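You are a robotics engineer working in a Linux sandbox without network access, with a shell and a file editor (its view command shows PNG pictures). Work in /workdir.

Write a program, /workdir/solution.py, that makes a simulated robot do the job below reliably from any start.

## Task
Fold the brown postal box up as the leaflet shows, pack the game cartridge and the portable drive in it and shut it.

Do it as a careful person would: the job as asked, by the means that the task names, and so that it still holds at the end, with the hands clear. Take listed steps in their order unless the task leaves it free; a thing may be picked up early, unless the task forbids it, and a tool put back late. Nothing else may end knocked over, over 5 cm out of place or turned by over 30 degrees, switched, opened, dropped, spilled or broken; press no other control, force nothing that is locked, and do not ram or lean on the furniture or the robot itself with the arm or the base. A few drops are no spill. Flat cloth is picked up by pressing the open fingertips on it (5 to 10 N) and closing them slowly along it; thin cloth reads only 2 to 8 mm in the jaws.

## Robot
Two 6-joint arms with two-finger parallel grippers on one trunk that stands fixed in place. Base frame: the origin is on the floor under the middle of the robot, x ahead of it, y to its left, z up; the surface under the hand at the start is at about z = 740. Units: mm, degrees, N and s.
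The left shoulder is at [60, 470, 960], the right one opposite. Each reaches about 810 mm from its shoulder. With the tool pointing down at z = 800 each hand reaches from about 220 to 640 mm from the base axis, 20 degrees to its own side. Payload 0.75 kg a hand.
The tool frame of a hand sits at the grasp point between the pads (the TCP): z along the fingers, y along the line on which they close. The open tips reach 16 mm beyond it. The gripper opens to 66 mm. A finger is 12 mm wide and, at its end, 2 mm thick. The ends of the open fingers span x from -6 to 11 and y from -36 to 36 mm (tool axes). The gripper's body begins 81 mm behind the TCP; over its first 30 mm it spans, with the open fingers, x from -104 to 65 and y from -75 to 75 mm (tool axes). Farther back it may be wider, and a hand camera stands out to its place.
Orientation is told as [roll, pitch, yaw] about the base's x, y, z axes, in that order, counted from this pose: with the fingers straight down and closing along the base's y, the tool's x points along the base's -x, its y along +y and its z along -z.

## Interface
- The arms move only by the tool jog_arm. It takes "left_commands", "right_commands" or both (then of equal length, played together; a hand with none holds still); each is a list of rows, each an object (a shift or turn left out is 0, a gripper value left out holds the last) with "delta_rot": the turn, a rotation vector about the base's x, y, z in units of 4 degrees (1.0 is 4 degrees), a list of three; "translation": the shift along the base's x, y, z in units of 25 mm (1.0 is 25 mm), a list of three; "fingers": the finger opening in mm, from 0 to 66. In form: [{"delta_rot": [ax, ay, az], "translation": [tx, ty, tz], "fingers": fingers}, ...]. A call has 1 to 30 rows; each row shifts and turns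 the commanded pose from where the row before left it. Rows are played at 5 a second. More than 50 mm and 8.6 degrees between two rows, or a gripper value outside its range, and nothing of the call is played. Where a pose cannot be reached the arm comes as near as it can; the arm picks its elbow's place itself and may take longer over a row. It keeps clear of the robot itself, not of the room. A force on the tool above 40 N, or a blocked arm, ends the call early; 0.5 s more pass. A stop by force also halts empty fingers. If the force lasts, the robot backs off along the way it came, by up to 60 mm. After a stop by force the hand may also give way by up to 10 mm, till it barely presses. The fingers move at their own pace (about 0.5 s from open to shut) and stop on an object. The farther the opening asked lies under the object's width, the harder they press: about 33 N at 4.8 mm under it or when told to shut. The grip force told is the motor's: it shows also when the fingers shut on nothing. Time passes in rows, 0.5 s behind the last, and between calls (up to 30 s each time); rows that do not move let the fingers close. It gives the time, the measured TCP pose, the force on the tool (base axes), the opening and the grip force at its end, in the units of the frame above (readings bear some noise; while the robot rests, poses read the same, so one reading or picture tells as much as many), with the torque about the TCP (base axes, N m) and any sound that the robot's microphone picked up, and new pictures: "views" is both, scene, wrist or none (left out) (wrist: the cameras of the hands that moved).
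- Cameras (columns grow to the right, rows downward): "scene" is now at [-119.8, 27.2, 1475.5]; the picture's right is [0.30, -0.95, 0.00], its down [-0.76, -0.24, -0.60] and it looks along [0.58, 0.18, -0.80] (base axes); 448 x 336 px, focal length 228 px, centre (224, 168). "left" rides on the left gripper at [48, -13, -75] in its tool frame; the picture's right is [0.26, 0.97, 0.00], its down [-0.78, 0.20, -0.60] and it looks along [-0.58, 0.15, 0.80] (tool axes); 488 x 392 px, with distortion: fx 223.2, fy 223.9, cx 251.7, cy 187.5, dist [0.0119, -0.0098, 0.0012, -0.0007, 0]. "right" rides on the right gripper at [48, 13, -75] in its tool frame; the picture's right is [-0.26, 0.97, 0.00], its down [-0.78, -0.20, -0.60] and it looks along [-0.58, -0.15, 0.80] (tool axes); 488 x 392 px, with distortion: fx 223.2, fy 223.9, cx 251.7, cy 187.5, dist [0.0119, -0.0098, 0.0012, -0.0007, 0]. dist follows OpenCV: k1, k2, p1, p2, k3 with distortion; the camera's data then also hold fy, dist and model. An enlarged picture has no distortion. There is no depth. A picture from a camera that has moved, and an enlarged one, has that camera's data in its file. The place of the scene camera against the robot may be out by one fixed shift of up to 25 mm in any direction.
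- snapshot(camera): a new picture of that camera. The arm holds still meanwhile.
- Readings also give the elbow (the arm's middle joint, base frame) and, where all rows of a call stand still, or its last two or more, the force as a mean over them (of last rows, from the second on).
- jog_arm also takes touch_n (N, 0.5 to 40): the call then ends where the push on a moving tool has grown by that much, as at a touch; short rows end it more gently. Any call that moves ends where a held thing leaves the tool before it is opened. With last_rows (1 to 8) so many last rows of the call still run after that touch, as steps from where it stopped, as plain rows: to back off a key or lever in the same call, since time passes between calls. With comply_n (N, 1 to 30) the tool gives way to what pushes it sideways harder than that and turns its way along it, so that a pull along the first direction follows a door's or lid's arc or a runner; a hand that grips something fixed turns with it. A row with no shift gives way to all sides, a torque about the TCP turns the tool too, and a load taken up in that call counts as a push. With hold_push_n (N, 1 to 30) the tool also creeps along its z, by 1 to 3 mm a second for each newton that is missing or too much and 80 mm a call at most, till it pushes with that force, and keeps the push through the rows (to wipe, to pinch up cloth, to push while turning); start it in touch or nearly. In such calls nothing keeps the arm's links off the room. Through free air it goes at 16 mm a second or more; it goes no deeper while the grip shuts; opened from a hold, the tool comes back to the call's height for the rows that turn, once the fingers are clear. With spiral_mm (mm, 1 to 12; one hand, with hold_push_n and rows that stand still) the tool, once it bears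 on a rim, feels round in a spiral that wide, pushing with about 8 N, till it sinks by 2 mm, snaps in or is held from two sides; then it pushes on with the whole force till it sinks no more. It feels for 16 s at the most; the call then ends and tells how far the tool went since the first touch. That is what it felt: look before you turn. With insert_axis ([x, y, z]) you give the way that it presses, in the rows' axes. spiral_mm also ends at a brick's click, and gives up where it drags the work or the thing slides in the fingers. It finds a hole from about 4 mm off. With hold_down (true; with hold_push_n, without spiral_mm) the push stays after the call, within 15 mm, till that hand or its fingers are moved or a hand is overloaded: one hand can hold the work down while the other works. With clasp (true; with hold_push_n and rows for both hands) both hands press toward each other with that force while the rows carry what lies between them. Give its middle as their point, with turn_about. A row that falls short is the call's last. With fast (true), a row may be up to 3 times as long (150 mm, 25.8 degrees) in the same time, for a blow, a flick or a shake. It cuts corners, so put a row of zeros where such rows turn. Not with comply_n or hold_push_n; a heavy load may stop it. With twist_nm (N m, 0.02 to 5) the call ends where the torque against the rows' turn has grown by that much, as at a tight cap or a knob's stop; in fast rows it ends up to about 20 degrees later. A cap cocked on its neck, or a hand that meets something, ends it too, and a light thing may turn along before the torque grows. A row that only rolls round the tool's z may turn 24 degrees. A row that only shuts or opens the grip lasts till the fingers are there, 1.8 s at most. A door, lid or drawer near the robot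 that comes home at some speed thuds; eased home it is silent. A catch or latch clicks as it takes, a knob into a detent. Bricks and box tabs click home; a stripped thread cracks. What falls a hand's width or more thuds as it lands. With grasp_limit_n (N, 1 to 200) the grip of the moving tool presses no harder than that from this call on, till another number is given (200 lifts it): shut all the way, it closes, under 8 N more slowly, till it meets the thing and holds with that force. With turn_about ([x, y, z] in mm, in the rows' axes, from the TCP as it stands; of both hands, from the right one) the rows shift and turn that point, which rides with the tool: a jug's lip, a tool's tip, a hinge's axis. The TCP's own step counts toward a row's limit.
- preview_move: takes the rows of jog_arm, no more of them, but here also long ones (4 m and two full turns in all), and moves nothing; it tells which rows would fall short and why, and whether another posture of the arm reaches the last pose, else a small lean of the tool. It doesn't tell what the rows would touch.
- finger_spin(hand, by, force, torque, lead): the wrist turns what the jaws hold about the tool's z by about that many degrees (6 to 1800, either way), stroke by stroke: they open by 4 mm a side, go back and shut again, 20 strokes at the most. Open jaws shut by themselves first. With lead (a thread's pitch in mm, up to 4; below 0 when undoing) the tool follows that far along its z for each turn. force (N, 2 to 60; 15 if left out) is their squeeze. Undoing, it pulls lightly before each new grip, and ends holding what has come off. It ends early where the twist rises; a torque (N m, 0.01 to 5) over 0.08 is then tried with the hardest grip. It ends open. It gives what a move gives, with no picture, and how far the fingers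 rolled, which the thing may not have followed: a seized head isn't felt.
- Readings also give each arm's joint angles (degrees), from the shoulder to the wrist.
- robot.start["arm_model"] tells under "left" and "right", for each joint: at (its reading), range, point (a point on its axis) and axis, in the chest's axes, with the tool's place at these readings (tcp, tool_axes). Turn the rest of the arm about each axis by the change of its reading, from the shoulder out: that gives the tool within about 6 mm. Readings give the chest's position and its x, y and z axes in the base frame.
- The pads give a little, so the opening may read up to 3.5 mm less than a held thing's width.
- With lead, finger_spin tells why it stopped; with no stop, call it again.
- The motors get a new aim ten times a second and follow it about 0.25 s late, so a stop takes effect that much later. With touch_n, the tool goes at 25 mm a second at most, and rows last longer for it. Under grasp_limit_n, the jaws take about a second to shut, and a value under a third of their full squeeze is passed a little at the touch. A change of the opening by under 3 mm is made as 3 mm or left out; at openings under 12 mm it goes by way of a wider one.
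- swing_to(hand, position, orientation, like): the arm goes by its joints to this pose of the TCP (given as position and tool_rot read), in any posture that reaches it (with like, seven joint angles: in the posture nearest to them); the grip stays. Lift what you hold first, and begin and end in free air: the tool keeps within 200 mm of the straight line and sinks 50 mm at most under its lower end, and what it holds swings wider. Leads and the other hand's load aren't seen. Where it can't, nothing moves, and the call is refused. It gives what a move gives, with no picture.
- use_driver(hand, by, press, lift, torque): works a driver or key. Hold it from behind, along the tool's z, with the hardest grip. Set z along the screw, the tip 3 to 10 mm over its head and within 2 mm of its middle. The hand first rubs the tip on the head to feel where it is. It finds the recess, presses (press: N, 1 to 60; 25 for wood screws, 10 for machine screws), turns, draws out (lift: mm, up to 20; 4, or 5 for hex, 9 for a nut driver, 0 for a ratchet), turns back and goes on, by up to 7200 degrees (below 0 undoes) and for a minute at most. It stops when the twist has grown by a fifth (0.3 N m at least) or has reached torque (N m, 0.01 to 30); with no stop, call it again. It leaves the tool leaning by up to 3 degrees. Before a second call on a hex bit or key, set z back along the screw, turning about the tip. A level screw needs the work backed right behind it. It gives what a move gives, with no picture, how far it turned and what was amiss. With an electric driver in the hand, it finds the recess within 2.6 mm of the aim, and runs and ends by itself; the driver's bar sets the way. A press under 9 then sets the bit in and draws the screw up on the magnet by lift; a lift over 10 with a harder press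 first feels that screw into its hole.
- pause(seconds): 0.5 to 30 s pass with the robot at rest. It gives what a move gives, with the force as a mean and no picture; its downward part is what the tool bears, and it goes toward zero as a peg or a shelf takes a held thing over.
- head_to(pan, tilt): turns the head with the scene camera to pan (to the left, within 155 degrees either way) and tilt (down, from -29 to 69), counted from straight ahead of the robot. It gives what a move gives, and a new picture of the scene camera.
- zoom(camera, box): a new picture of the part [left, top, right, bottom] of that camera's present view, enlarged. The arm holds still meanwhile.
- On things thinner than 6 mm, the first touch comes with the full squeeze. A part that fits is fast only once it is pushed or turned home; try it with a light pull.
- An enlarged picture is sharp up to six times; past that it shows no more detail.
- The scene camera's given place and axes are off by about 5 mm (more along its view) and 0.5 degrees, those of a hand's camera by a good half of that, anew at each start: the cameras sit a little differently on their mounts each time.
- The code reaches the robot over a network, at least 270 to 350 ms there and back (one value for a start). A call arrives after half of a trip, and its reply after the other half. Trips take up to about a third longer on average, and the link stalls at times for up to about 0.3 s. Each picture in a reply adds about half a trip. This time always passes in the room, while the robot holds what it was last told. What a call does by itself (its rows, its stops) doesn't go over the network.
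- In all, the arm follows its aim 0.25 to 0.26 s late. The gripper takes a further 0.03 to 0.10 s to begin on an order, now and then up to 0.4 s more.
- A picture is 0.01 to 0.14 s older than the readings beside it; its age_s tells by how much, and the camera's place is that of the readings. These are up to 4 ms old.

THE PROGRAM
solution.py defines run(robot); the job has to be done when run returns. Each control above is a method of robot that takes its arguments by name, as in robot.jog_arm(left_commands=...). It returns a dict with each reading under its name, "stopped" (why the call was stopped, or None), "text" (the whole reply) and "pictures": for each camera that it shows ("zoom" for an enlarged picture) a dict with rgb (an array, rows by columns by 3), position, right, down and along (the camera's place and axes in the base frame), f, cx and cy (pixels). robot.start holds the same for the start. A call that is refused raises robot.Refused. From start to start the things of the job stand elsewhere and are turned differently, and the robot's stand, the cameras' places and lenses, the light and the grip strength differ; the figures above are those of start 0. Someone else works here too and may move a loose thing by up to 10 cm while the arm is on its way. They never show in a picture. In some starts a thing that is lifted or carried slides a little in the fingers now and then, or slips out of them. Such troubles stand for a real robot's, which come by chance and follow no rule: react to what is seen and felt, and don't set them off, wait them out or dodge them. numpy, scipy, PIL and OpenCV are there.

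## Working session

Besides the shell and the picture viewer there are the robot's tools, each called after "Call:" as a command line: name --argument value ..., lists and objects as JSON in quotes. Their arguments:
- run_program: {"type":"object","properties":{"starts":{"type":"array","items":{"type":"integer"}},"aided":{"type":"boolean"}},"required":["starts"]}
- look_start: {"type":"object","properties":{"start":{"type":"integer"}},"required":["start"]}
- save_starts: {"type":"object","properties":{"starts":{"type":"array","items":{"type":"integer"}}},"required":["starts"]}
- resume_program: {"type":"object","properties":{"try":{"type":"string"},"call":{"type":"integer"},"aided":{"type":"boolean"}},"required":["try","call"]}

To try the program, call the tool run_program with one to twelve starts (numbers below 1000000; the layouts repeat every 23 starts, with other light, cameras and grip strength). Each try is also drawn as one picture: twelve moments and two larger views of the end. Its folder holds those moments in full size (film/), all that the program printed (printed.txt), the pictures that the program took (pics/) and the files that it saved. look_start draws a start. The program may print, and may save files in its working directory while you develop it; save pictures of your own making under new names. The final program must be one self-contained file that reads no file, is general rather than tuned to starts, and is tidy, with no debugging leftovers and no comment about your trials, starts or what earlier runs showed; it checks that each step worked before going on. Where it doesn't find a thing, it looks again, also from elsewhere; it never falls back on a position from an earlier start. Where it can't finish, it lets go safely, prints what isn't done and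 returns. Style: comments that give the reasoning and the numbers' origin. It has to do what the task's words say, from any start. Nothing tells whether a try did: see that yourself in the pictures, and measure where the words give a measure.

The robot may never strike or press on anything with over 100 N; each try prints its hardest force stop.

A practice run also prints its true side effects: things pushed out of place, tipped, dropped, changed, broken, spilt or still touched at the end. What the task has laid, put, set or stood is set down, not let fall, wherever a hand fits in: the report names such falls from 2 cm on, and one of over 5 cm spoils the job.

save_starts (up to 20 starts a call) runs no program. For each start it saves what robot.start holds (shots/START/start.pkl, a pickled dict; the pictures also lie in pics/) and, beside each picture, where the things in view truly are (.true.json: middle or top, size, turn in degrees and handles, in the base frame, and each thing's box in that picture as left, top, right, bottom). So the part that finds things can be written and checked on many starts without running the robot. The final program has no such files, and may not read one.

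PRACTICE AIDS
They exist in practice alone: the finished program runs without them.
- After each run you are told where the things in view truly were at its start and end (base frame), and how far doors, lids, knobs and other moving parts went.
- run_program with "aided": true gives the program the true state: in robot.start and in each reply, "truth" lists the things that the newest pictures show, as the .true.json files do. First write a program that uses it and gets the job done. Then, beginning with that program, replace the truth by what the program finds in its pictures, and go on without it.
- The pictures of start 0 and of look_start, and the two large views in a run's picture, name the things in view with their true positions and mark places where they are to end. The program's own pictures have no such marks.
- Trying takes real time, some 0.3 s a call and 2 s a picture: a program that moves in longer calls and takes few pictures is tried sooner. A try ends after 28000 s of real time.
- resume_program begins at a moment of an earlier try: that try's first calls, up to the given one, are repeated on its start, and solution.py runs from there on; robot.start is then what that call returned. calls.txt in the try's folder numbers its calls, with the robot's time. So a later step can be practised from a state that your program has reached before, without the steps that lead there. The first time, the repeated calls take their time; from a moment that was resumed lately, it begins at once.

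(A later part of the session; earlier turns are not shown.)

Call:
run_program --starts '[0,7,8,9,13,14,20,22]' --aided true

```text
start 0: the program ran to its end; ended at 58 s after 34 calls; force stops 1, the hardest at 43 N; side effects: none; picture: runs/053_start0/film.png
truly, at the start (base frame, mm): brown postal box middle [408.0, 292.0, 741.0], turned -29.0 degrees; game cartridge middle [351.0, 13.0, 748.0], turned 175.0 degrees; brown postal box inside top [409.0, 293.0, 743.0], turned -29.0 degrees; portable drive middle [458.0, 53.0, 748.0], turned 136.0 degrees; new stick module middle [439.0, -820.0, 775.0], turned -89.0 degrees; gamepad faceplate middle [445.0, -840.0, 776.0], turned -90.0 degrees; brown postal box back wall middle [451.0, 369.0, 741.0], turned to -0.0 degrees (shut 90.0, open 0.0); brown postal box left side middle [311.0, 345.0, 741.0], turned to -0.0 degrees (shut 90.0, open 0.0); modular gamepad shell middle [428.0, -840.0, 761.0], turned -90.0 degrees; brown postal box left back ear middle [353.0, 422.0, 741.0], turned to 0.0 degrees (shut 90.0, open 0.0); right stick module middle [439.0, -860.0, 775.0], turned -91.0 degrees; brown postal box front wall middle [366.0, 214.0, 741.0], turned to -0.0 degrees (shut 90.0, open 0.0); brown postal box lid middle [490.0, 442.0, 741.0], turned to -0.0 degrees (shut 90.0, open 0.0); brown postal box right side middle [505.0, 239.0, 741.0], turned to -0.0 degrees (shut 90.0, open 0.0); brown postal box right back ear middle [547.0, 316.0, 741.0], turned to 0.0 degrees (shut 90.0, open 0.0); brown postal box left lid wing middle [404.0, 492.0, 741.0], turned to 0.0 degrees (shut 90.0, open 0.0)
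truly, at the end (base frame, mm): brown postal box middle [389.0, 305.0, 742.0], turned -32.0 degrees; game cartridge middle [351.0, 13.0, 748.0], turned 175.0 degrees; brown postal box inside top [390.0, 306.0, 743.0], turned -32.0 degrees; portable drive middle [458.0, 53.0, 748.0], turned 136.0 degrees; brown postal box right lid wing middle [565.0, 401.0, 745.0], turned to 12.2 degrees (shut 90.0, open 0.0); brown postal box right back ear middle [529.0, 322.0, 742.0], turned to 0.3 degrees (shut 90.0, open 0.0); brown postal box lid middle [479.0, 451.0, 741.0], turned to 0.1 degrees (shut 90.0, open 0.0); brown postal box lid flap middle [520.0, 518.0, 742.0], turned to 0.3 degrees (shut 90.0, open 0.0); brown postal box back wall middle [436.0, 380.0, 742.0], turned to -0.1 degrees (shut 90.0, open 0.0); brown postal box right side middle [484.0, 247.0, 742.0], turned to 0.1 degrees (shut 90.0, open 0.0); leaflet middle [771.0, 304.0, 873.0], turned -71.0 degrees; brown postal box left lid wing middle [396.0, 506.0, 742.0], turned to 0.6 degrees (shut 90.0, open 0.0); brown postal box left back ear middle [342.0, 437.0, 746.0], turned to 0.1 degrees (shut 90.0, open 0.0); brown postal box right front ear middle [437.0, 171.0, 742.0], turned to 0.0 degrees (shut 90.0, open 0.0); brown postal box left side middle [296.0, 363.0, 746.0], turned to 11.2 degrees (shut 90.0, open 0.0); brown postal box front wall middle [343.0, 230.0, 742.0], turned to 0.0 degrees (shut 90.0, open 0.0)
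truly, parts that move: brown postal box back wall turns from 90 (shut) to 0 (open) degrees: -0 at the start, -0.1 to 0.2 on the way, -0.1 at the end; brown postal box left side turns from 90 (shut) to 0 (open) degrees: -0 at the start, -0 to 33.9 on the way, 11.2 at the end; brown postal box left back ear turns from 90 (shut) to 0 (open) degrees: 0 at the start, 0 to 0.1 on the way, 0.1 at the end; brown postal box front wall turns from 90 (shut) to 0 (open) degrees: -0 at the start, -0 to 0.1 on the way, 0 at the end; brown postal box lid turns from 90 (shut) to 0 (open) degrees: -0 at the start, -0 to 0.1 on the way, 0.1 at the end; brown postal box right side turns from 90 (shut) to 0 (open) degrees: -0 at the start, -0 to 0.1 on the way, 0.1 at the end; brown postal box right back ear turns from 90 (shut) to 0 (open) degrees: 0 at the start, 0 to 0.3 on the way, 0.3 at the end; brown postal box left lid wing turns from 90 (shut) to 0 (open) degrees: 0 at the start, 0 to 0.6 on the way, 0.6 at the end

start 7: the program ran to its end; ended at 135 s after 70 calls; force stops 1, the hardest at 42 N; side effects: none; picture: runs/053_start7/film.png
truly, at the start (base frame, mm): brown postal box middle [360.0, 288.0, 741.0], turned -62.0 degrees; game cartridge middle [339.0, -12.0, 748.0], turned 168.0 degrees; brown postal box inside top [361.0, 288.0, 743.0], turned -62.0 degrees; portable drive middle [506.0, 93.0, 748.0], turned -80.0 degrees; video plug middle [430.0, -102.0, 745.0], turned -90.0 degrees; video lead middle [310.0, -130.0, 743.0]; brown postal box right front ear middle [333.0, 148.0, 741.0], turned to -0.0 degrees (shut 90.0, open 0.0); video plug middle [430.0, -158.0, 745.0], turned -90.0 degrees; brown postal box right side middle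 [412.0, 190.0, 741.0], turned to 0.0 degrees (shut 90.0, open 0.0); brown postal box left back ear middle [385.0, 426.0, 741.0], turned to 0.0 degrees (shut 90.0, open 0.0); brown postal box left side middle [308.0, 385.0, 741.0], turned to 0.0 degrees (shut 90.0, open 0.0); network plug middle [434.0, -235.0, 746.0], turned -90.0 degrees; brown postal box inner wall middle [234.0, 220.0, 741.0], turned to -0.0 degrees (shut 90.0, open 0.0); brown postal box wall top middle [258.0, 233.0, 741.0], turned to -0.0 degrees (shut 90.0, open 0.0); brown postal box left lid wing middle [466.0, 457.0, 741.0], turned to 0.0 degrees (shut 90.0, open 0.0); brown postal box back wall middle [438.0, 329.0, 741.0], turned to -0.0 degrees (shut 90.0, open 0.0)
truly, at the end (base frame, mm): brown postal box middle [377.0, 284.0, 742.0], turned -57.0 degrees; game cartridge middle [339.0, -12.0, 748.0], turned 168.0 degrees; brown postal box inside top [378.0, 285.0, 743.0], turned -57.0 degrees; portable drive middle [506.0, 93.0, 748.0], turned -80.0 degrees; brown postal box lid flap middle [587.0, 420.0, 744.0], turned to 6.3 degrees (shut 90.0, open 0.0); brown postal box lid middle [521.0, 377.0, 742.0], turned to -0.0 degrees (shut 90.0, open 0.0); brown postal box right lid wing middle [577.0, 295.0, 743.0], turned to 6.2 degrees (shut 90.0, open 0.0); brown postal box left lid wing middle [469.0, 462.0, 745.0], turned to 11.4 degrees (shut 90.0, open 0.0); brown postal box back wall middle [451.0, 332.0, 742.0], turned to 0.0 degrees (shut 90.0, open 0.0); leaflet middle [791.0, 346.0, 873.0], turned -97.0 degrees; brown postal box right back ear middle [511.0, 239.0, 742.0], turned to 0.1 degrees (shut 90.0, open 0.0); brown postal box left back ear middle [391.0, 424.0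, 746.0], turned to 0.2 degrees (shut 90.0, open 0.0); brown postal box right side middle [437.0, 191.0, 742.0], turned to 1.0 degrees (shut 90.0, open 0.0); brown postal box left side middle [317.0, 377.0, 746.0], turned to 11.1 degrees (shut 90.0, open 0.0); network lead middle [312.0, -263.0, 743.0]; network plug middle [434.0, -291.0, 746.0], turned -90.0 degrees
truly, parts that move: brown postal box right front ear turns from 90 (shut) to 0 (open) degrees: -0 at the start, -0 to 0.1 on the way, 0.1 at the end; brown postal box right side turns from 90 (shut) to 0 (open) degrees: 0 at the start, 0 to 1 on the way, 1 at the end; brown postal box left back ear turns from 90 (shut) to 0 (open) degrees: 0 at the start, 0 to 0.2 on the way, 0.2 at the end; brown postal box left side turns from 90 (shut) to 0 (open) degrees: 0 at the start, 0 to 32.9 on the way, 11.1 at the end; brown postal box inner wall turns from 90 (shut) to 0 (open) degrees: -0 at the start, -0 to -0 on the way, -0 at the end; brown postal box wall top turns from 90 (shut) to 0 (open) degrees: -0 at the start, -0 to -0 on the way, -0 at the end; brown postal box left lid wing turns from 90 (shut) to 0 (open) degrees: 0 at the start, 0 to 32.5 on the way, 11.4 at the end; brown postal box back wall turns from 90 (shut) to 0 (open) degrees: -0 at the start, -0.1 to 0.2 on the way, 0 at the end

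start 8: the program ran to its end; ended at 107 s after 57 calls; force stops 0; side effects: none; picture: runs/053_start8/film.png
truly, at the start (base frame, mm): brown postal box middle [362.0, 318.0, 741.0], turned -62.0 degrees; game cartridge middle [253.0, 44.0, 748.0], turned -129.0 degrees; brown postal box inside top [363.0, 319.0, 743.0], turned -62.0 degrees; portable drive middle [388.0, 60.0, 748.0], turned -163.0 degrees; brown postal box right front ear middle [335.0, 178.0, 741.0], turned to -0.0 degrees (shut 90.0, open 0.0); video lead middle [310.0, -130.0, 743.0]; brown postal box left back ear middle [386.0, 457.0, 741.0], turned to 0.0 degrees (shut 90.0, open 0.0); brown postal box left side middle [309.0, 416.0, 741.0], turned to 0.0 degrees (shut 90.0, open 0.0); video plug middle [430.0, -102.0, 745.0], turned -90.0 degrees; brown postal box inner wall middle [236.0, 251.0, 741.0], turned to -0.0 degrees (shut 90.0, open 0.0); brown postal box wall top middle [260.0, 263.0, 741.0], turned to -0.0 degrees (shut 90.0, open 0.0); brown postal box right side middle [414.0, 221.0, 741.0], turned to 0.0 degrees (shut 90.0, open 0.0); brown postal box front wall middle [284.0, 276.0, 741.0], turned to -0.0 degrees (shut 90.0, open 0.0); brown postal box left lid wing middle [468.0, 488.0, 741.0], turned to 0.0 degrees (shut 90.0, open 0.0); brown postal box left front ear middle [230.0, 373.0, 741.0], turned to -0.0 degrees (shut 90.0, open 0.0); brown postal box back wall middle [439.0, 360.0, 741.0], turned to -0.0 degrees (shut 90.0, open 0.0)
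truly, at the end (base frame, mm): brown postal box middle [351.0, 351.0, 741.0], turned -66.0 degrees; game cartridge middle [253.0, 44.0, 748.0], turned -129.0 degrees; brown postal box inside top [352.0, 351.0, 743.0], turned -66.0 degrees; portable drive middle [388.0, 60.0, 748.0], turned -163.0 degrees; brown postal box lid flap middle [578.0, 452.0, 745.0], turned to 11.6 degrees (shut 90.0, open 0.0); brown postal box lid middle [507.0, 421.0, 742.0], turned to -0.0 degrees (shut 90.0, open 0.0); brown postal box right lid wing middle [550.0, 331.0, 745.0], turned to 10.9 degrees (shut 90.0, open 0.0); brown postal box left lid wing middle [469.0, 513.0, 742.0], turned to 0.1 degrees (shut 90.0, open 0.0); brown postal box back wall middle [431.0, 387.0, 742.0], turned to 0.0 degrees (shut 90.0, open 0.0); brown postal box right back ear middle [476.0, 286.0, 744.0], turned to 0.1 degrees (shut 90.0, open 0.0); brown postal box left back ear middle [386.0, 487.0, 745.0], turned to 0.1 degrees (shut 90.0, open 0.0); leaflet middle [835.0, 340.0, 873.0], turned -91.0 degrees; brown postal box right side middle [396.0, 250.0, 744.0], turned to 6.6 degrees (shut 90.0, open 0.0); brown postal box left side middle [306.0, 451.0, 745.0], turned to 9.4 degrees (shut 90.0, open 0.0); network lead middle [312.0, -263.0, 743.0]; network plug middle [434.0, -291.0, 746.0], turned -90.0 degrees
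truly, parts that move: brown postal box right front ear turns from 90 (shut) to 0 (open) degrees: -0 at the start, -0 to -0 on the way, 0 at the end; brown postal box left back ear turns from 90 (shut) to 0 (open) degrees: 0 at the start, 0 to 0.1 on the way, 0.1 at the end; brown postal box left side turns from 90 (shut) to 0 (open) degrees: 0 at the start, 0 to 30.6 on the way, 9.4 at the end; brown postal box inner wall turns from 90 (shut) to 0 (open) degrees: -0 at the start, -0 to -0 on the way, -0 at the end; brown postal box wall top turns from 90 (shut) to 0 (open) degrees: -0 at the start, -0 to -0 on the way, 0 at the end; brown postal box right side turns from 90 (shut) to 0 (open) degrees: 0 at the start, 0 to 6.6 on the way, 6.6 at the end; brown postal box front wall turns from 90 (shut) to 0 (open) degrees: -0 at the start, -0 to 0.4 on the way, -0 at the end; brown postal box left lid wing turns from 90 (shut) to 0 (open) degrees: 0 at the start, 0 to 0.1 on the way, 0.1 at the end

start 9: the program ran to its end; ended at 40 s after 21 calls; force stops 0; side effects: none; picture: runs/053_start9/film.png
truly, at the start (base frame, mm): brown postal box middle [366.0, 327.0, 741.0], turned -30.0 degrees; game cartridge middle [306.0, 44.0, 748.0], turned -159.0 degrees; brown postal box inside top [367.0, 328.0, 743.0], turned -30.0 degrees; portable drive middle [467.0, 59.0, 748.0], turned -46.0 degrees; brown postal box back wall middle [411.0, 403.0, 741.0], turned to -0.0 degrees (shut 90.0, open 0.0); brown postal box lid middle [453.0, 475.0, 741.0], turned to -0.0 degrees (shut 90.0, open 0.0); brown postal box left back ear middle [315.0, 458.0, 741.0], turned to 0.0 degrees (shut 90.0, open 0.0); brown postal box left lid wing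 middle [368.0, 527.0, 741.0], turned to 0.0 degrees (shut 90.0, open 0.0); brown postal box left side middle [271.0, 383.0, 741.0], turned to -0.0 degrees (shut 90.0, open 0.0); brown postal box right back ear middle [506.0, 347.0, 741.0], turned to 0.0 degrees (shut 90.0, open 0.0); brown postal box right lid wing middle [540.0, 427.0, 741.0], turned to 0.0 degrees (shut 90.0, open 0.0); brown postal box lid flap middle [492.0, 542.0, 741.0], turned to 0.0 degrees (shut 90.0, open 0.0); brown postal box right side middle [462.0, 271.0, 741.0], turned to -0.0 degrees (shut 90.0, open 0.0); brown postal box front wall middle [322.0, 250.0, 741.0], turned to -0.0 degrees (shut 90.0, open 0.0); brown postal box left front ear middle [226.0, 305.0, 741.0], turned to -0.0 degrees (shut 90.0, open 0.0); brown postal box wall top middle [308.0, 227.0, 741.0], turned to -0.0 degrees (shut 90.0, open 0.0)
truly, at the end (base frame, mm): brown postal box middle [346.0, 342.0, 742.0], turned -33.0 degrees; game cartridge middle [306.0, 44.0, 748.0], turned -159.0 degrees; brown postal box inside top [347.0, 343.0, 743.0], turned -33.0 degrees; portable drive middle [467.0, 59.0, 748.0], turned -46.0 degrees; brown postal box right lid wing middle [524.0, 434.0, 745.0], turned to 10.9 degrees (shut 90.0, open 0.0); brown postal box right back ear middle [486.0, 355.0, 742.0], turned to 0.1 degrees (shut 90.0, open 0.0); brown postal box lid middle [439.0, 485.0, 741.0], turned to 0.0 degrees (shut 90.0, open 0.0); brown postal box lid flap middle [482.0, 551.0, 742.0], turned to 0.5 degrees (shut 90.0, open 0.0); brown postal box back wall middle [394.0, 416.0, 742.0], turned to -0.0 degrees (shut 90.0, open 0.0); brown postal box right side middle [438.0, 282.0, 742.0], turned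 to 0.1 degrees (shut 90.0, open 0.0); brown postal box left lid wing middle [357.0, 542.0, 742.0], turned to 0.5 degrees (shut 90.0, open 0.0); brown postal box left back ear middle [301.0, 476.0, 742.0], turned to -0.0 degrees (shut 90.0, open 0.0); brown postal box right front ear middle [389.0, 206.0, 742.0], turned to 0.0 degrees (shut 90.0, open 0.0); brown postal box left side middle [253.0, 402.0, 742.0], turned to -0.0 degrees (shut 90.0, open 0.0); brown postal box front wall middle [297.0, 268.0, 741.0], turned to 0.0 degrees (shut 90.0, open 0.0); network lead middle [312.0, -263.0, 743.0]
truly, parts that move: brown postal box back wall turns from 90 (shut) to 0 (open) degrees: -0 at the start, -0.1 to -0 on the way, -0 at the end; brown postal box lid turns from 90 (shut) to 0 (open) degrees: -0 at the start, -0 to -0 on the way, 0 at the end; brown postal box left back ear turns from 90 (shut) to 0 (open) degrees: 0 at the start, 0 to 0 on the way, -0 at the end; brown postal box left lid wing turns from 90 (shut) to 0 (open) degrees: 0 at the start, 0 to 0.5 on the way, 0.5 at the end; brown postal box left side turns from 90 (shut) to 0 (open) degrees: -0 at the start, -0 to -0 on the way, -0 at the end; brown postal box right back ear turns from 90 (shut) to 0 (open) degrees: 0 at the start, 0 to 0.1 on the way, 0.1 at the end; brown postal box right lid wing turns from 90 (shut) to 0 (open) degrees: 0 at the start, 0 to 32.2 on the way, 10.9 at the end; brown postal box lid flap turns from 90 (shut) to 0 (open) degrees: 0 at the start, 0 to 0.5 on the way, 0.5 at the end

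start 13: the program ran to its end; ended at 84 s after 45 calls; force stops 0; side effects: none; picture: runs/053_start13/film.png
truly, at the start (base frame, mm): brown postal box middle [458.0, 323.0, 741.0], turned 7.0 degrees; game cartridge middle [312.0, 24.0, 748.0], turned 101.0 degrees; brown postal box inside top [458.0, 325.0, 743.0], turned 7.0 degrees; portable drive middle [453.0, 4.0, 748.0], turned -144.0 degrees; video lead middle [310.0, -130.0, 743.0]; brown postal box left back ear middle [338.0, 397.0, 741.0], turned to 0.0 degrees (shut 90.0, open 0.0); brown postal box left side middle [348.0, 310.0, 741.0], turned to -0.0 degrees (shut 90.0, open 0.0); video plug middle [430.0, -102.0, 745.0], turned -90.0 degrees; brown postal box back wall middle [447.0, 411.0, 741.0], turned to -0.0 degrees (shut 90.0, open 0.0); brown postal box left lid wing middle [338.0, 484.0, 741.0], turned to 0.0 degrees (shut 90.0, open 0.0); brown postal box left front ear middle [359.0, 220.0, 741.0], turned to -0.0 degrees (shut 90.0, open 0.0); brown postal box lid middle [437.0, 493.0, 741.0], turned to -0.0 degrees (shut 90.0, open 0.0); video plug middle [430.0, -158.0, 745.0], turned -90.0 degrees; brown postal box front wall middle [469.0, 236.0, 741.0], turned to -0.0 degrees (shut 90.0, open 0.0); brown postal box inner wall middle [476.0, 182.0, 741.0], turned to 0.0 degrees (shut 90.0, open 0.0); brown postal box wall top middle [472.0, 208.0, 741.0], turned to -0.0 degrees (shut 90.0, open 0.0)
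truly, at the end (base frame, mm): brown postal box middle [455.0, 329.0, 742.0], turned 4.0 degrees; game cartridge middle [312.0, 24.0, 748.0], turned 101.0 degrees; brown postal box inside top [455.0, 330.0, 743.0], turned 4.0 degrees; portable drive middle [453.0, 4.0, 748.0], turned -144.0 degrees; brown postal box inner wall middle [464.0, 186.0, 743.0], turned to 1.8 degrees (shut 90.0, open 0.0); brown postal box wall top middle [462.0, 213.0, 742.0], turned to 0.9 degrees (shut 90.0, open 0.0); brown postal box front wall middle [461.0, 241.0, 742.0], turned to -0.0 degrees (shut 90.0, open 0.0); brown postal box right front ear middle [571.0, 246.0, 744.0], turned to -0.0 degrees (shut 90.0, open 0.0); brown postal box left front ear middle [351.0, 232.0, 747.0], turned to 0.2 degrees (shut 90.0, open 0.0); brown postal box right side middle [565.0, 336.0, 744.0], turned to 6.1 degrees (shut 90.0, open 0.0); brown postal box left side middle [345.0, 322.0, 747.0], turned to 12.1 degrees (shut 90.0, open 0.0); brown postal box back wall middle [449.0, 417.0, 741.0], turned to 0.0 degrees (shut 90.0, open 0.0); brown postal box right back ear middle [559.0, 423.0, 744.0], turned to 0.1 degrees (shut 90.0, open 0.0); brown postal box left back ear middle [340.0, 409.0, 747.0], turned to 0.3 degrees (shut 90.0, open 0.0); video plug middle [430.0, -102.0, 745.0], turned -90.0 degrees; leaflet middle [788.0, 195.0, 873.0], turned -90.0 degrees
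truly, parts that move: brown postal box left back ear turns from 90 (shut) to 0 (open) degrees: 0 at the start, 0 to 0.3 on the way, 0.3 at the end; brown postal box left side turns from 90 (shut) to 0 (open) degrees: -0 at the start, -0 to 34.6 on the way, 12.1 at the end; brown postal box back wall turns from 90 (shut) to 0 (open) degrees: -0 at the start, -0 to 0.2 on the way, 0 at the end; brown postal box left lid wing turns from 90 (shut) to 0 (open) degrees: 0 at the start, 0 to 0 on the way, 0 at the end; brown postal box left front ear turns from 90 (shut) to 0 (open) degrees: -0 at the start, -0 to 0.2 on the way, 0.2 at the end; brown postal box lid turns from 90 (shut) to 0 (open) degrees: -0 at the start, -0.1 to -0 on the way, 0 at the end; brown postal box front wall turns from 90 (shut) to 0 (open) degrees: -0 at the start, -0.1 to 0.4 on the way, -0 at the end; brown postal box inner wall turns from 90 (shut) to 0 (open) degrees: 0 at the start, 0 to 17.2 on the way, 1.8 at the end

start 14: the program ran to its end; ended at 85 s after 45 calls; force stops 0; side effects: none; picture: runs/053_start14/film.png
truly, at the start (base frame, mm): brown postal box middle [392.0, 243.0, 741.0], turned 12.0 degrees; game cartridge middle [302.0, 2.0, 748.0], turned -68.0 degrees; brown postal box inside top [392.0, 244.0, 743.0], turned 12.0 degrees; portable drive middle [439.0, 8.0, 748.0], turned -21.0 degrees; video plug middle [431.0, -102.0, 745.0], turned -90.0 degrees; video lead middle [310.0, -130.0, 743.0]; video plug middle [431.0, -158.0, 745.0], turned -90.0 degrees; brown postal box inner wall middle [423.0, 103.0, 741.0], turned to 0.0 degrees (shut 90.0, open 0.0); brown postal box left front ear middle [304.0, 131.0, 741.0], turned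 to -0.0 degrees (shut 90.0, open 0.0); brown postal box wall top middle [417.0, 130.0, 741.0], turned to -0.0 degrees (shut 90.0, open 0.0); brown postal box left back ear middle [266.0, 305.0, 741.0], turned to 0.0 degrees (shut 90.0, open 0.0); brown postal box left lid wing middle [258.0, 391.0, 741.0], turned to 0.0 degrees (shut 90.0, open 0.0); brown postal box front wall middle [411.0, 156.0, 741.0], turned to -0.0 degrees (shut 90.0, open 0.0); brown postal box back wall middle [374.0, 329.0, 741.0], turned to -0.0 degrees (shut 90.0, open 0.0); network plug middle [435.0, -235.0, 746.0], turned -90.0 degrees; brown postal box lid middle [356.0, 410.0, 741.0], turned to -0.0 degrees (shut 90.0, open 0.0)
truly, at the end (base frame, mm): brown postal box middle [393.0, 252.0, 742.0], turned 15.0 degrees; game cartridge middle [302.0, 2.0, 748.0], turned -68.0 degrees; brown postal box inside top [393.0, 254.0, 743.0], turned 15.0 degrees; portable drive middle [439.0, 8.0, 748.0], turned -21.0 degrees; brown postal box inner wall middle [430.0, 115.0, 743.0], turned to -1.4 degrees (shut 90.0, open 0.0); brown postal box wall top middle [423.0, 141.0, 742.0], turned to 3.7 degrees (shut 90.0, open 0.0); brown postal box front wall middle [416.0, 167.0, 742.0], turned to -0.1 degrees (shut 90.0, open 0.0); brown postal box right front ear middle [523.0, 194.0, 744.0], turned to -0.1 degrees (shut 90.0, open 0.0); brown postal box left front ear middle [310.0, 137.0, 742.0], turned to 0.5 degrees (shut 90.0, open 0.0); brown postal box right side middle [500.0, 281.0, 744.0], turned to 5.9 degrees (shut 90.0, open 0.0); brown postal box left side middle [286.0, 223.0, 742.0], turned to 0.2 degrees (shut 90.0, open 0.0); video plug middle [431.0, -102.0, 745.0],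 turned -90.0 degrees; brown postal box back wall middle [370.0, 338.0, 742.0], turned to 0.0 degrees (shut 90.0, open 0.0); brown postal box right back ear middle [477.0, 366.0, 744.0], turned to 0.1 degrees (shut 90.0, open 0.0); brown postal box left back ear middle [264.0, 308.0, 742.0], turned to 0.3 degrees (shut 90.0, open 0.0); video plug middle [431.0, -158.0, 745.0], turned -90.0 degrees
truly, parts that move: brown postal box inner wall turns from 90 (shut) to 0 (open) degrees: 0 at the start, -1.4 to 14.9 on the way, -1.4 at the end; brown postal box left front ear turns from 90 (shut) to 0 (open) degrees: -0 at the start, -0 to 0.6 on the way, 0.5 at the end; brown postal box wall top turns from 90 (shut) to 0 (open) degrees: -0 at the start, -0.1 to 20.7 on the way, 3.7 at the end; brown postal box left back ear turns from 90 (shut) to 0 (open) degrees: 0 at the start, 0 to 0.3 on the way, 0.3 at the end; brown postal box left lid wing turns from 90 (shut) to 0 (open) degrees: 0 at the start, 0 to 0.2 on the way, 0.2 at the end; brown postal box front wall turns from 90 (shut) to 0 (open) degrees: -0 at the start, -0.1 to 0.3 on the way, -0.1 at the end; brown postal box back wall turns from 90 (shut) to 0 (open) degrees: -0 at the start, -0 to 0.1 on the way, 0 at the end; brown postal box lid turns from 90 (shut) to 0 (open) degrees: -0 at the start, -0 to -0 on the way, -0 at the end

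start 20: the program ran to its end; ended at 64 s after 33 calls; force stops 0; side effects: none; picture: runs/053_start20/film.png
truly, at the start (base frame, mm): brown postal box middle [403.0, 299.0, 741.0], turned 0.0 degrees; game cartridge middle [425.0, 71.0, 748.0], turned 82.0 degrees; brown postal box inside top [403.0, 301.0, 743.0], turned 0.0 degrees; portable drive middle [379.0, -37.0, 748.0], turned 175.0 degrees; video lead middle [310.0, -130.0, 743.0]; brown postal box inner wall middle [402.0, 156.0, 741.0], turned to 0.0 degrees (shut 90.0, open 0.0); brown postal box back wall middle [403.0, 387.0, 741.0], turned to -0.0 degrees (shut 90.0, open 0.0); brown postal box left front ear middle [292.0, 209.0, 741.0], turned to -0.0 degrees (shut 90.0, open 0.0); brown postal box lid middle [404.0, 470.0, 741.0], turned to -0.0 degrees (shut 90.0, open 0.0); brown postal box left back ear middle [293.0, 387.0, 741.0], turned to 0.0 degrees (shut 90.0, open 0.0); brown postal box left lid wing middle [304.0, 473.0, 741.0], turned to 0.0 degrees (shut 90.0, open 0.0); brown postal box wall top middle [402.0, 183.0, 741.0], turned to -0.0 degrees (shut 90.0, open 0.0); video plug middle [430.0, -102.0, 745.0], turned -90.0 degrees; brown postal box front wall middle [403.0, 211.0, 741.0], turned to -0.0 degrees (shut 90.0, open 0.0); brown postal box left side middle [292.0, 299.0, 741.0], turned to -0.0 degrees (shut 90.0, open 0.0); brown postal box lid flap middle [404.0, 549.0, 741.0], turned to 0.0 degrees (shut 90.0, open 0.0)
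truly, at the end (base frame, mm): brown postal box middle [418.0, 317.0, 742.0], turned -8.0 degrees; game cartridge middle [425.0, 70.0, 748.0], turned 83.0 degrees; brown postal box inside top [418.0, 319.0, 743.0], turned -8.0 degrees; portable drive middle [379.0, -37.0, 748.0], turned 175.0 degrees; brown postal box inner wall middle [398.0, 176.0, 743.0], turned to 1.3 degrees (shut 90.0, open 0.0); brown postal box wall top middle [402.0, 203.0, 742.0], turned to 2.0 degrees (shut 90.0, open 0.0); brown postal box front wall middle [406.0, 230.0, 742.0], turned to -0.1 degrees (shut 90.0, open 0.0); brown postal box right front ear middle [515.0, 213.0, 742.0], turned to 0.0 degrees (shut 90.0, open 0.0); brown postal box left front ear middle [297.0, 244.0, 747.0], turned to -0.0 degrees (shut 90.0, open 0.0); brown postal box right side middle [528.0, 302.0, 742.0], turned to 0.1 degrees (shut 90.0, open 0.0); brown postal box left side middle [309.0, 333.0, 747.0], turned to 12.0 degrees (shut 90.0, open 0.0); brown postal box back wall middle [431.0, 405.0, 742.0], turned to 0.0 degrees (shut 90.0, open 0.0); brown postal box right back ear middle [540.0, 389.0, 742.0], turned to 0.1 degrees (shut 90.0, open 0.0); brown postal box left back ear middle [322.0, 420.0, 746.0], turned to 0.0 degrees (shut 90.0, open 0.0); video plug middle [430.0, -102.0, 745.0], turned -90.0 degrees; video lead middle [310.0, -130.0, 743.0]
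truly, parts that move: brown postal box inner wall turns from 90 (shut) to 0 (open) degrees: 0 at the start, 0 to 17.2 on the way, 1.3 at the end; brown postal box back wall turns from 90 (shut) to 0 (open) degrees: -0 at the start, -0 to 0.2 on the way, 0 at the end; brown postal box left front ear turns from 90 (shut) to 0 (open) degrees: -0 at the start, -0 to -0 on the way, -0 at the end; brown postal box lid turns from 90 (shut) to 0 (open) degrees: -0 at the start, -0.1 to -0 on the way, -0 at the end; brown postal box left back ear turns from 90 (shut) to 0 (open) degrees: 0 at the start, 0 to 0.1 on the way, 0 at the end; brown postal box left lid wing turns from 90 (shut) to 0 (open) degrees: 0 at the start, 0 to 0 on the way, 0 at the end; brown postal box wall top turns from 90 (shut) to 0 (open) degrees: -0 at the start, -0 to 15 on the way, 2 at the end; brown postal box front wall turns from 90 (shut) to 0 (open) degrees: -0 at the start, -0.2 to -0 on the way, -0.1 at the end

start 22: the program ran to its end; ended at 83 s after 45 calls; force stops 0; side effects: none; picture: runs/053_start22/film.png
truly, at the start (base frame, mm): brown postal box middle [329.0, 251.0, 741.0], turned -56.0 degrees; game cartridge middle [317.0, 19.0, 748.0], turned -128.0 degrees; brown postal box inside top [331.0, 252.0, 743.0], turned -56.0 degrees; portable drive middle [590.0, 85.0, 748.0], turned 107.0 degrees; brown postal box left back ear middle [340.0, 391.0, 741.0], turned to 0.0 degrees (shut 90.0, open 0.0); brown postal box left side middle [267.0, 342.0, 741.0], turned to 0.0 degrees (shut 90.0, open 0.0); brown postal box back wall middle [402.0, 300.0, 741.0], turned to -0.0 degrees (shut 90.0, open 0.0); brown postal box left lid wing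 middle [418.0, 431.0, 741.0], turned to 0.0 degrees (shut 90.0, open 0.0); brown postal box lid middle [471.0, 347.0, 741.0], turned to -0.0 degrees (shut 90.0, open 0.0); brown postal box front wall middle [256.0, 201.0, 741.0], turned to -0.0 degrees (shut 90.0, open 0.0); brown postal box lid flap middle [536.0, 391.0, 741.0], turned to 0.0 degrees (shut 90.0, open 0.0); brown postal box right back ear middle [464.0, 208.0, 741.0], turned to 0.0 degrees (shut 90.0, open 0.0); new stick module middle [439.0, -820.0, 775.0], turned -89.0 degrees; brown postal box wall top middle [233.0, 186.0, 741.0], turned to -0.0 degrees (shut 90.0, open 0.0); brown postal box right lid wing middle [529.0, 266.0, 741.0], turned to 0.0 degrees (shut 90.0, open 0.0); brown postal box right side middle [391.0, 159.0, 741.0], turned to 0.0 degrees (shut 90.0, open 0.0)
truly, at the end (base frame, mm): brown postal box middle [332.0, 246.0, 742.0], turned -54.0 degrees; game cartridge middle [317.0, 19.0, 748.0], turned -128.0 degrees; brown postal box inside top [333.0, 247.0, 743.0], turned -54.0 degrees; portable drive middle [590.0, 85.0, 748.0], turned 107.0 degrees; brown postal box lid flap middle [534.0, 392.0, 743.0], turned to 5.3 degrees (shut 90.0, open 0.0); brown postal box lid middle [471.0, 346.0, 742.0], turned to -0.0 degrees (shut 90.0, open 0.0); brown postal box right lid wing middle [531.0, 267.0, 745.0], turned to 11.4 degrees (shut 90.0, open 0.0); brown postal box left lid wing middle [415.0, 429.0, 744.0], turned to 9.7 degrees (shut 90.0, open 0.0); brown postal box back wall middle [404.0, 298.0, 742.0], turned to -0.0 degrees (shut 90.0, open 0.0); brown postal box right back ear middle [468.0, 208.0, 742.0], turned to 0.0 degrees (shut 90.0, open 0.0); brown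 postal box left back ear middle [338.0, 387.0, 742.0], turned to 0.2 degrees (shut 90.0, open 0.0); leaflet middle [797.0, 355.0, 873.0], turned -90.0 degrees; brown postal box right side middle [397.0, 156.0, 742.0], turned to 0.1 degrees (shut 90.0, open 0.0); brown postal box left side middle [267.0, 336.0, 742.0], turned to 0.1 degrees (shut 90.0, open 0.0); network lead middle [312.0, -263.0, 743.0]; network plug middle [434.0, -291.0, 746.0], turned -90.0 degrees
truly, parts that move: brown postal box left back ear turns from 90 (shut) to 0 (open) degrees: 0 at the start, 0 to 0.2 on the way, 0.2 at the end; brown postal box left side turns from 90 (shut) to 0 (open) degrees: 0 at the start, 0 to 0.1 on the way, 0.1 at the end; brown postal box back wall turns from 90 (shut) to 0 (open) degrees: -0 at the start, -0.1 to -0 on the way, -0 at the end; brown postal box left lid wing turns from 90 (shut) to 0 (open) degrees: 0 at the start, 0 to 29.9 on the way, 9.7 at the end; brown postal box lid turns from 90 (shut) to 0 (open) degrees: -0 at the start, -0.1 to 0.1 on the way, -0 at the end; brown postal box front wall turns from 90 (shut) to 0 (open) degrees: -0 at the start, -0 to -0 on the way, 0 at the end; brown postal box lid flap turns from 90 (shut) to 0 (open) degrees: 0 at the start, 0 to 5.3 on the way, 5.3 at the end; brown postal box right back ear turns from 90 (shut) to 0 (open) degrees: 0 at the start, 0 to 0 on the way, 0 at the end
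```

```bash
cd /workdir; for d in runs/053_*; do grep -h RES $d/log.txt | sed "s/^\[[0-9]*\] RES/${d#runs/053_start}/"; done | sort -k4,4n -k6,6n -k8,8n | cut -c1-130
```

```text
0 halted side-stopped in row 2 (le43 N (th
7 halted side-stopped in row 2 (le42 N (th
8 flap ramp 5 S 10 psi 24 r 512 HELD 41>39 F 14 rest 11.6
7 side+ ramp 5 S 10 psi 25 r 428 LOST 55>0 F 6 rest 0.7
8 side+ ramp 5 S 10 psi 28 r 412 LOST 50>31 F 12 rest 6.6
7 flap ramp 5 S 10 psi 36 r 520 LOST 41>0 F 14 rest 6.3
22 flap ramp 5 S 10 psi 42 r 473 LOST 44>12 F 12 rest 5.3
13 top ramp 5 S 10 psi 49 r 482 HELD 54>51 F 17 rest 2.5
13 side- ramp 5 S 10 psi 141 r 340 HELD 54>50 F 29 rest 12.1
9 wing+ ramp 5 S 14 psi 27 r 470 HELD 43>37 F 15 rest 10.9
14 side+ ramp 5 S 14 psi 39 r 466 LOST 52>4 F 7 rest 5.7
14 flap ramp 5 S 14 psi 109 r 258 HELD 46>39 F 26 rest 11.4
8 side- ramp 5 S 14 psi 128 r 272 HELD 52>43 F 28 rest 9.4
0 wing+ ramp 11 S 10 psi 22 r 519 HELD 44>41 F 13 rest 12.1
14 top ramp 11 S 10 psi 28 r 503 HELD 56>52 F 14 rest 2.3
22 wing+ ramp 11 S 10 psi 35 r 503 HELD 42>39 F 17 rest 11.1
7 wing+ ramp 11 S 10 psi 44 r 536 LOST 45>15 F 17 rest 6.1
8 wing+ ramp 11 S 10 psi 48 r 523 HELD 42>41 F 19 rest 10.9
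13 side+ ramp 11 S 14 psi 23 r 503 LOST 52>8 F 10 rest 6.0
20 top ramp 11 S 14 psi 52 r 447 HELD 57>49 F 13 rest 2.9
7 wing- ramp 11 S 14 psi 114 r 435 HELD 48>42 F 27 rest 10.9
22 wing- ramp 11 S 14 psi 124 r 378 HELD 42>37 F 28 rest 9.7
20 side- ramp 11 S 14 psi 146 r 308 HELD 53>48 F 29 rest 12.0
```

```bash
cd /workdir && ls && ls dev && wc -l dev/*.py && cat build.py && cat u.py
```

```text
build.py
cal20.pkl
dev
feas.py
geo.py
last.sh
log.txt
mont.py
pics
runs
shots
solution.py
start0
t.py
tab.py
u.py
base.py
ctl.py
dbg.py
devtools.py
e1.py
e2.py
e3.py
fold.py
fold_045.py
fold_049.py
fold_050.py
fold_old.py
kin.py
p1.py
p2.py
p3.py
p4.py
pass1.txt
u.py
vis.py
    41 dev/base.py
   140 dev/ctl.py
    13 dev/dbg.py
    98 dev/devtools.py
    24 dev/e1.py
    20 dev/e2.py
    22 dev/e3.py
   284 dev/fold.py
    97 dev/fold_045.py
   150 dev/fold_049.py
   262 dev/fold_050.py
    70 dev/fold_old.py
    32 dev/kin.py
    30 dev/p1.py
    22 dev/p2.py
    40 dev/p3.py
    27 dev/p4.py
    29 dev/u.py
   242 dev/vis.py
  1643 total
import sys,base64,zlib
main=sys.argv[1]; src=''.join(open(f'dev/{f}.py').read()+'\n' for f in ('vis','kin','ctl','fold','dbg','devtools'))
ck=None
if len(sys.argv)>2:
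    import pickle
    raw=open(sys.argv[2],'rb').read(); ck=base64.b64encode(zlib.compress(raw)).decode(); print('resume at call',pickle.loads(raw)[0]['calls'])
open('solution.py','w').write(src+f'CK={ck!r}\n'+open(f'dev/{main}.py').read())
src=open('/workdir/solution.py').read().replace("open('log.txt','w')","open('/tmp/log.txt','w')"); exec(src)
import pickle
st=pickle.load(open('/workdir/shots/0/start.pkl','rb')); L=Hand('left',st)
```

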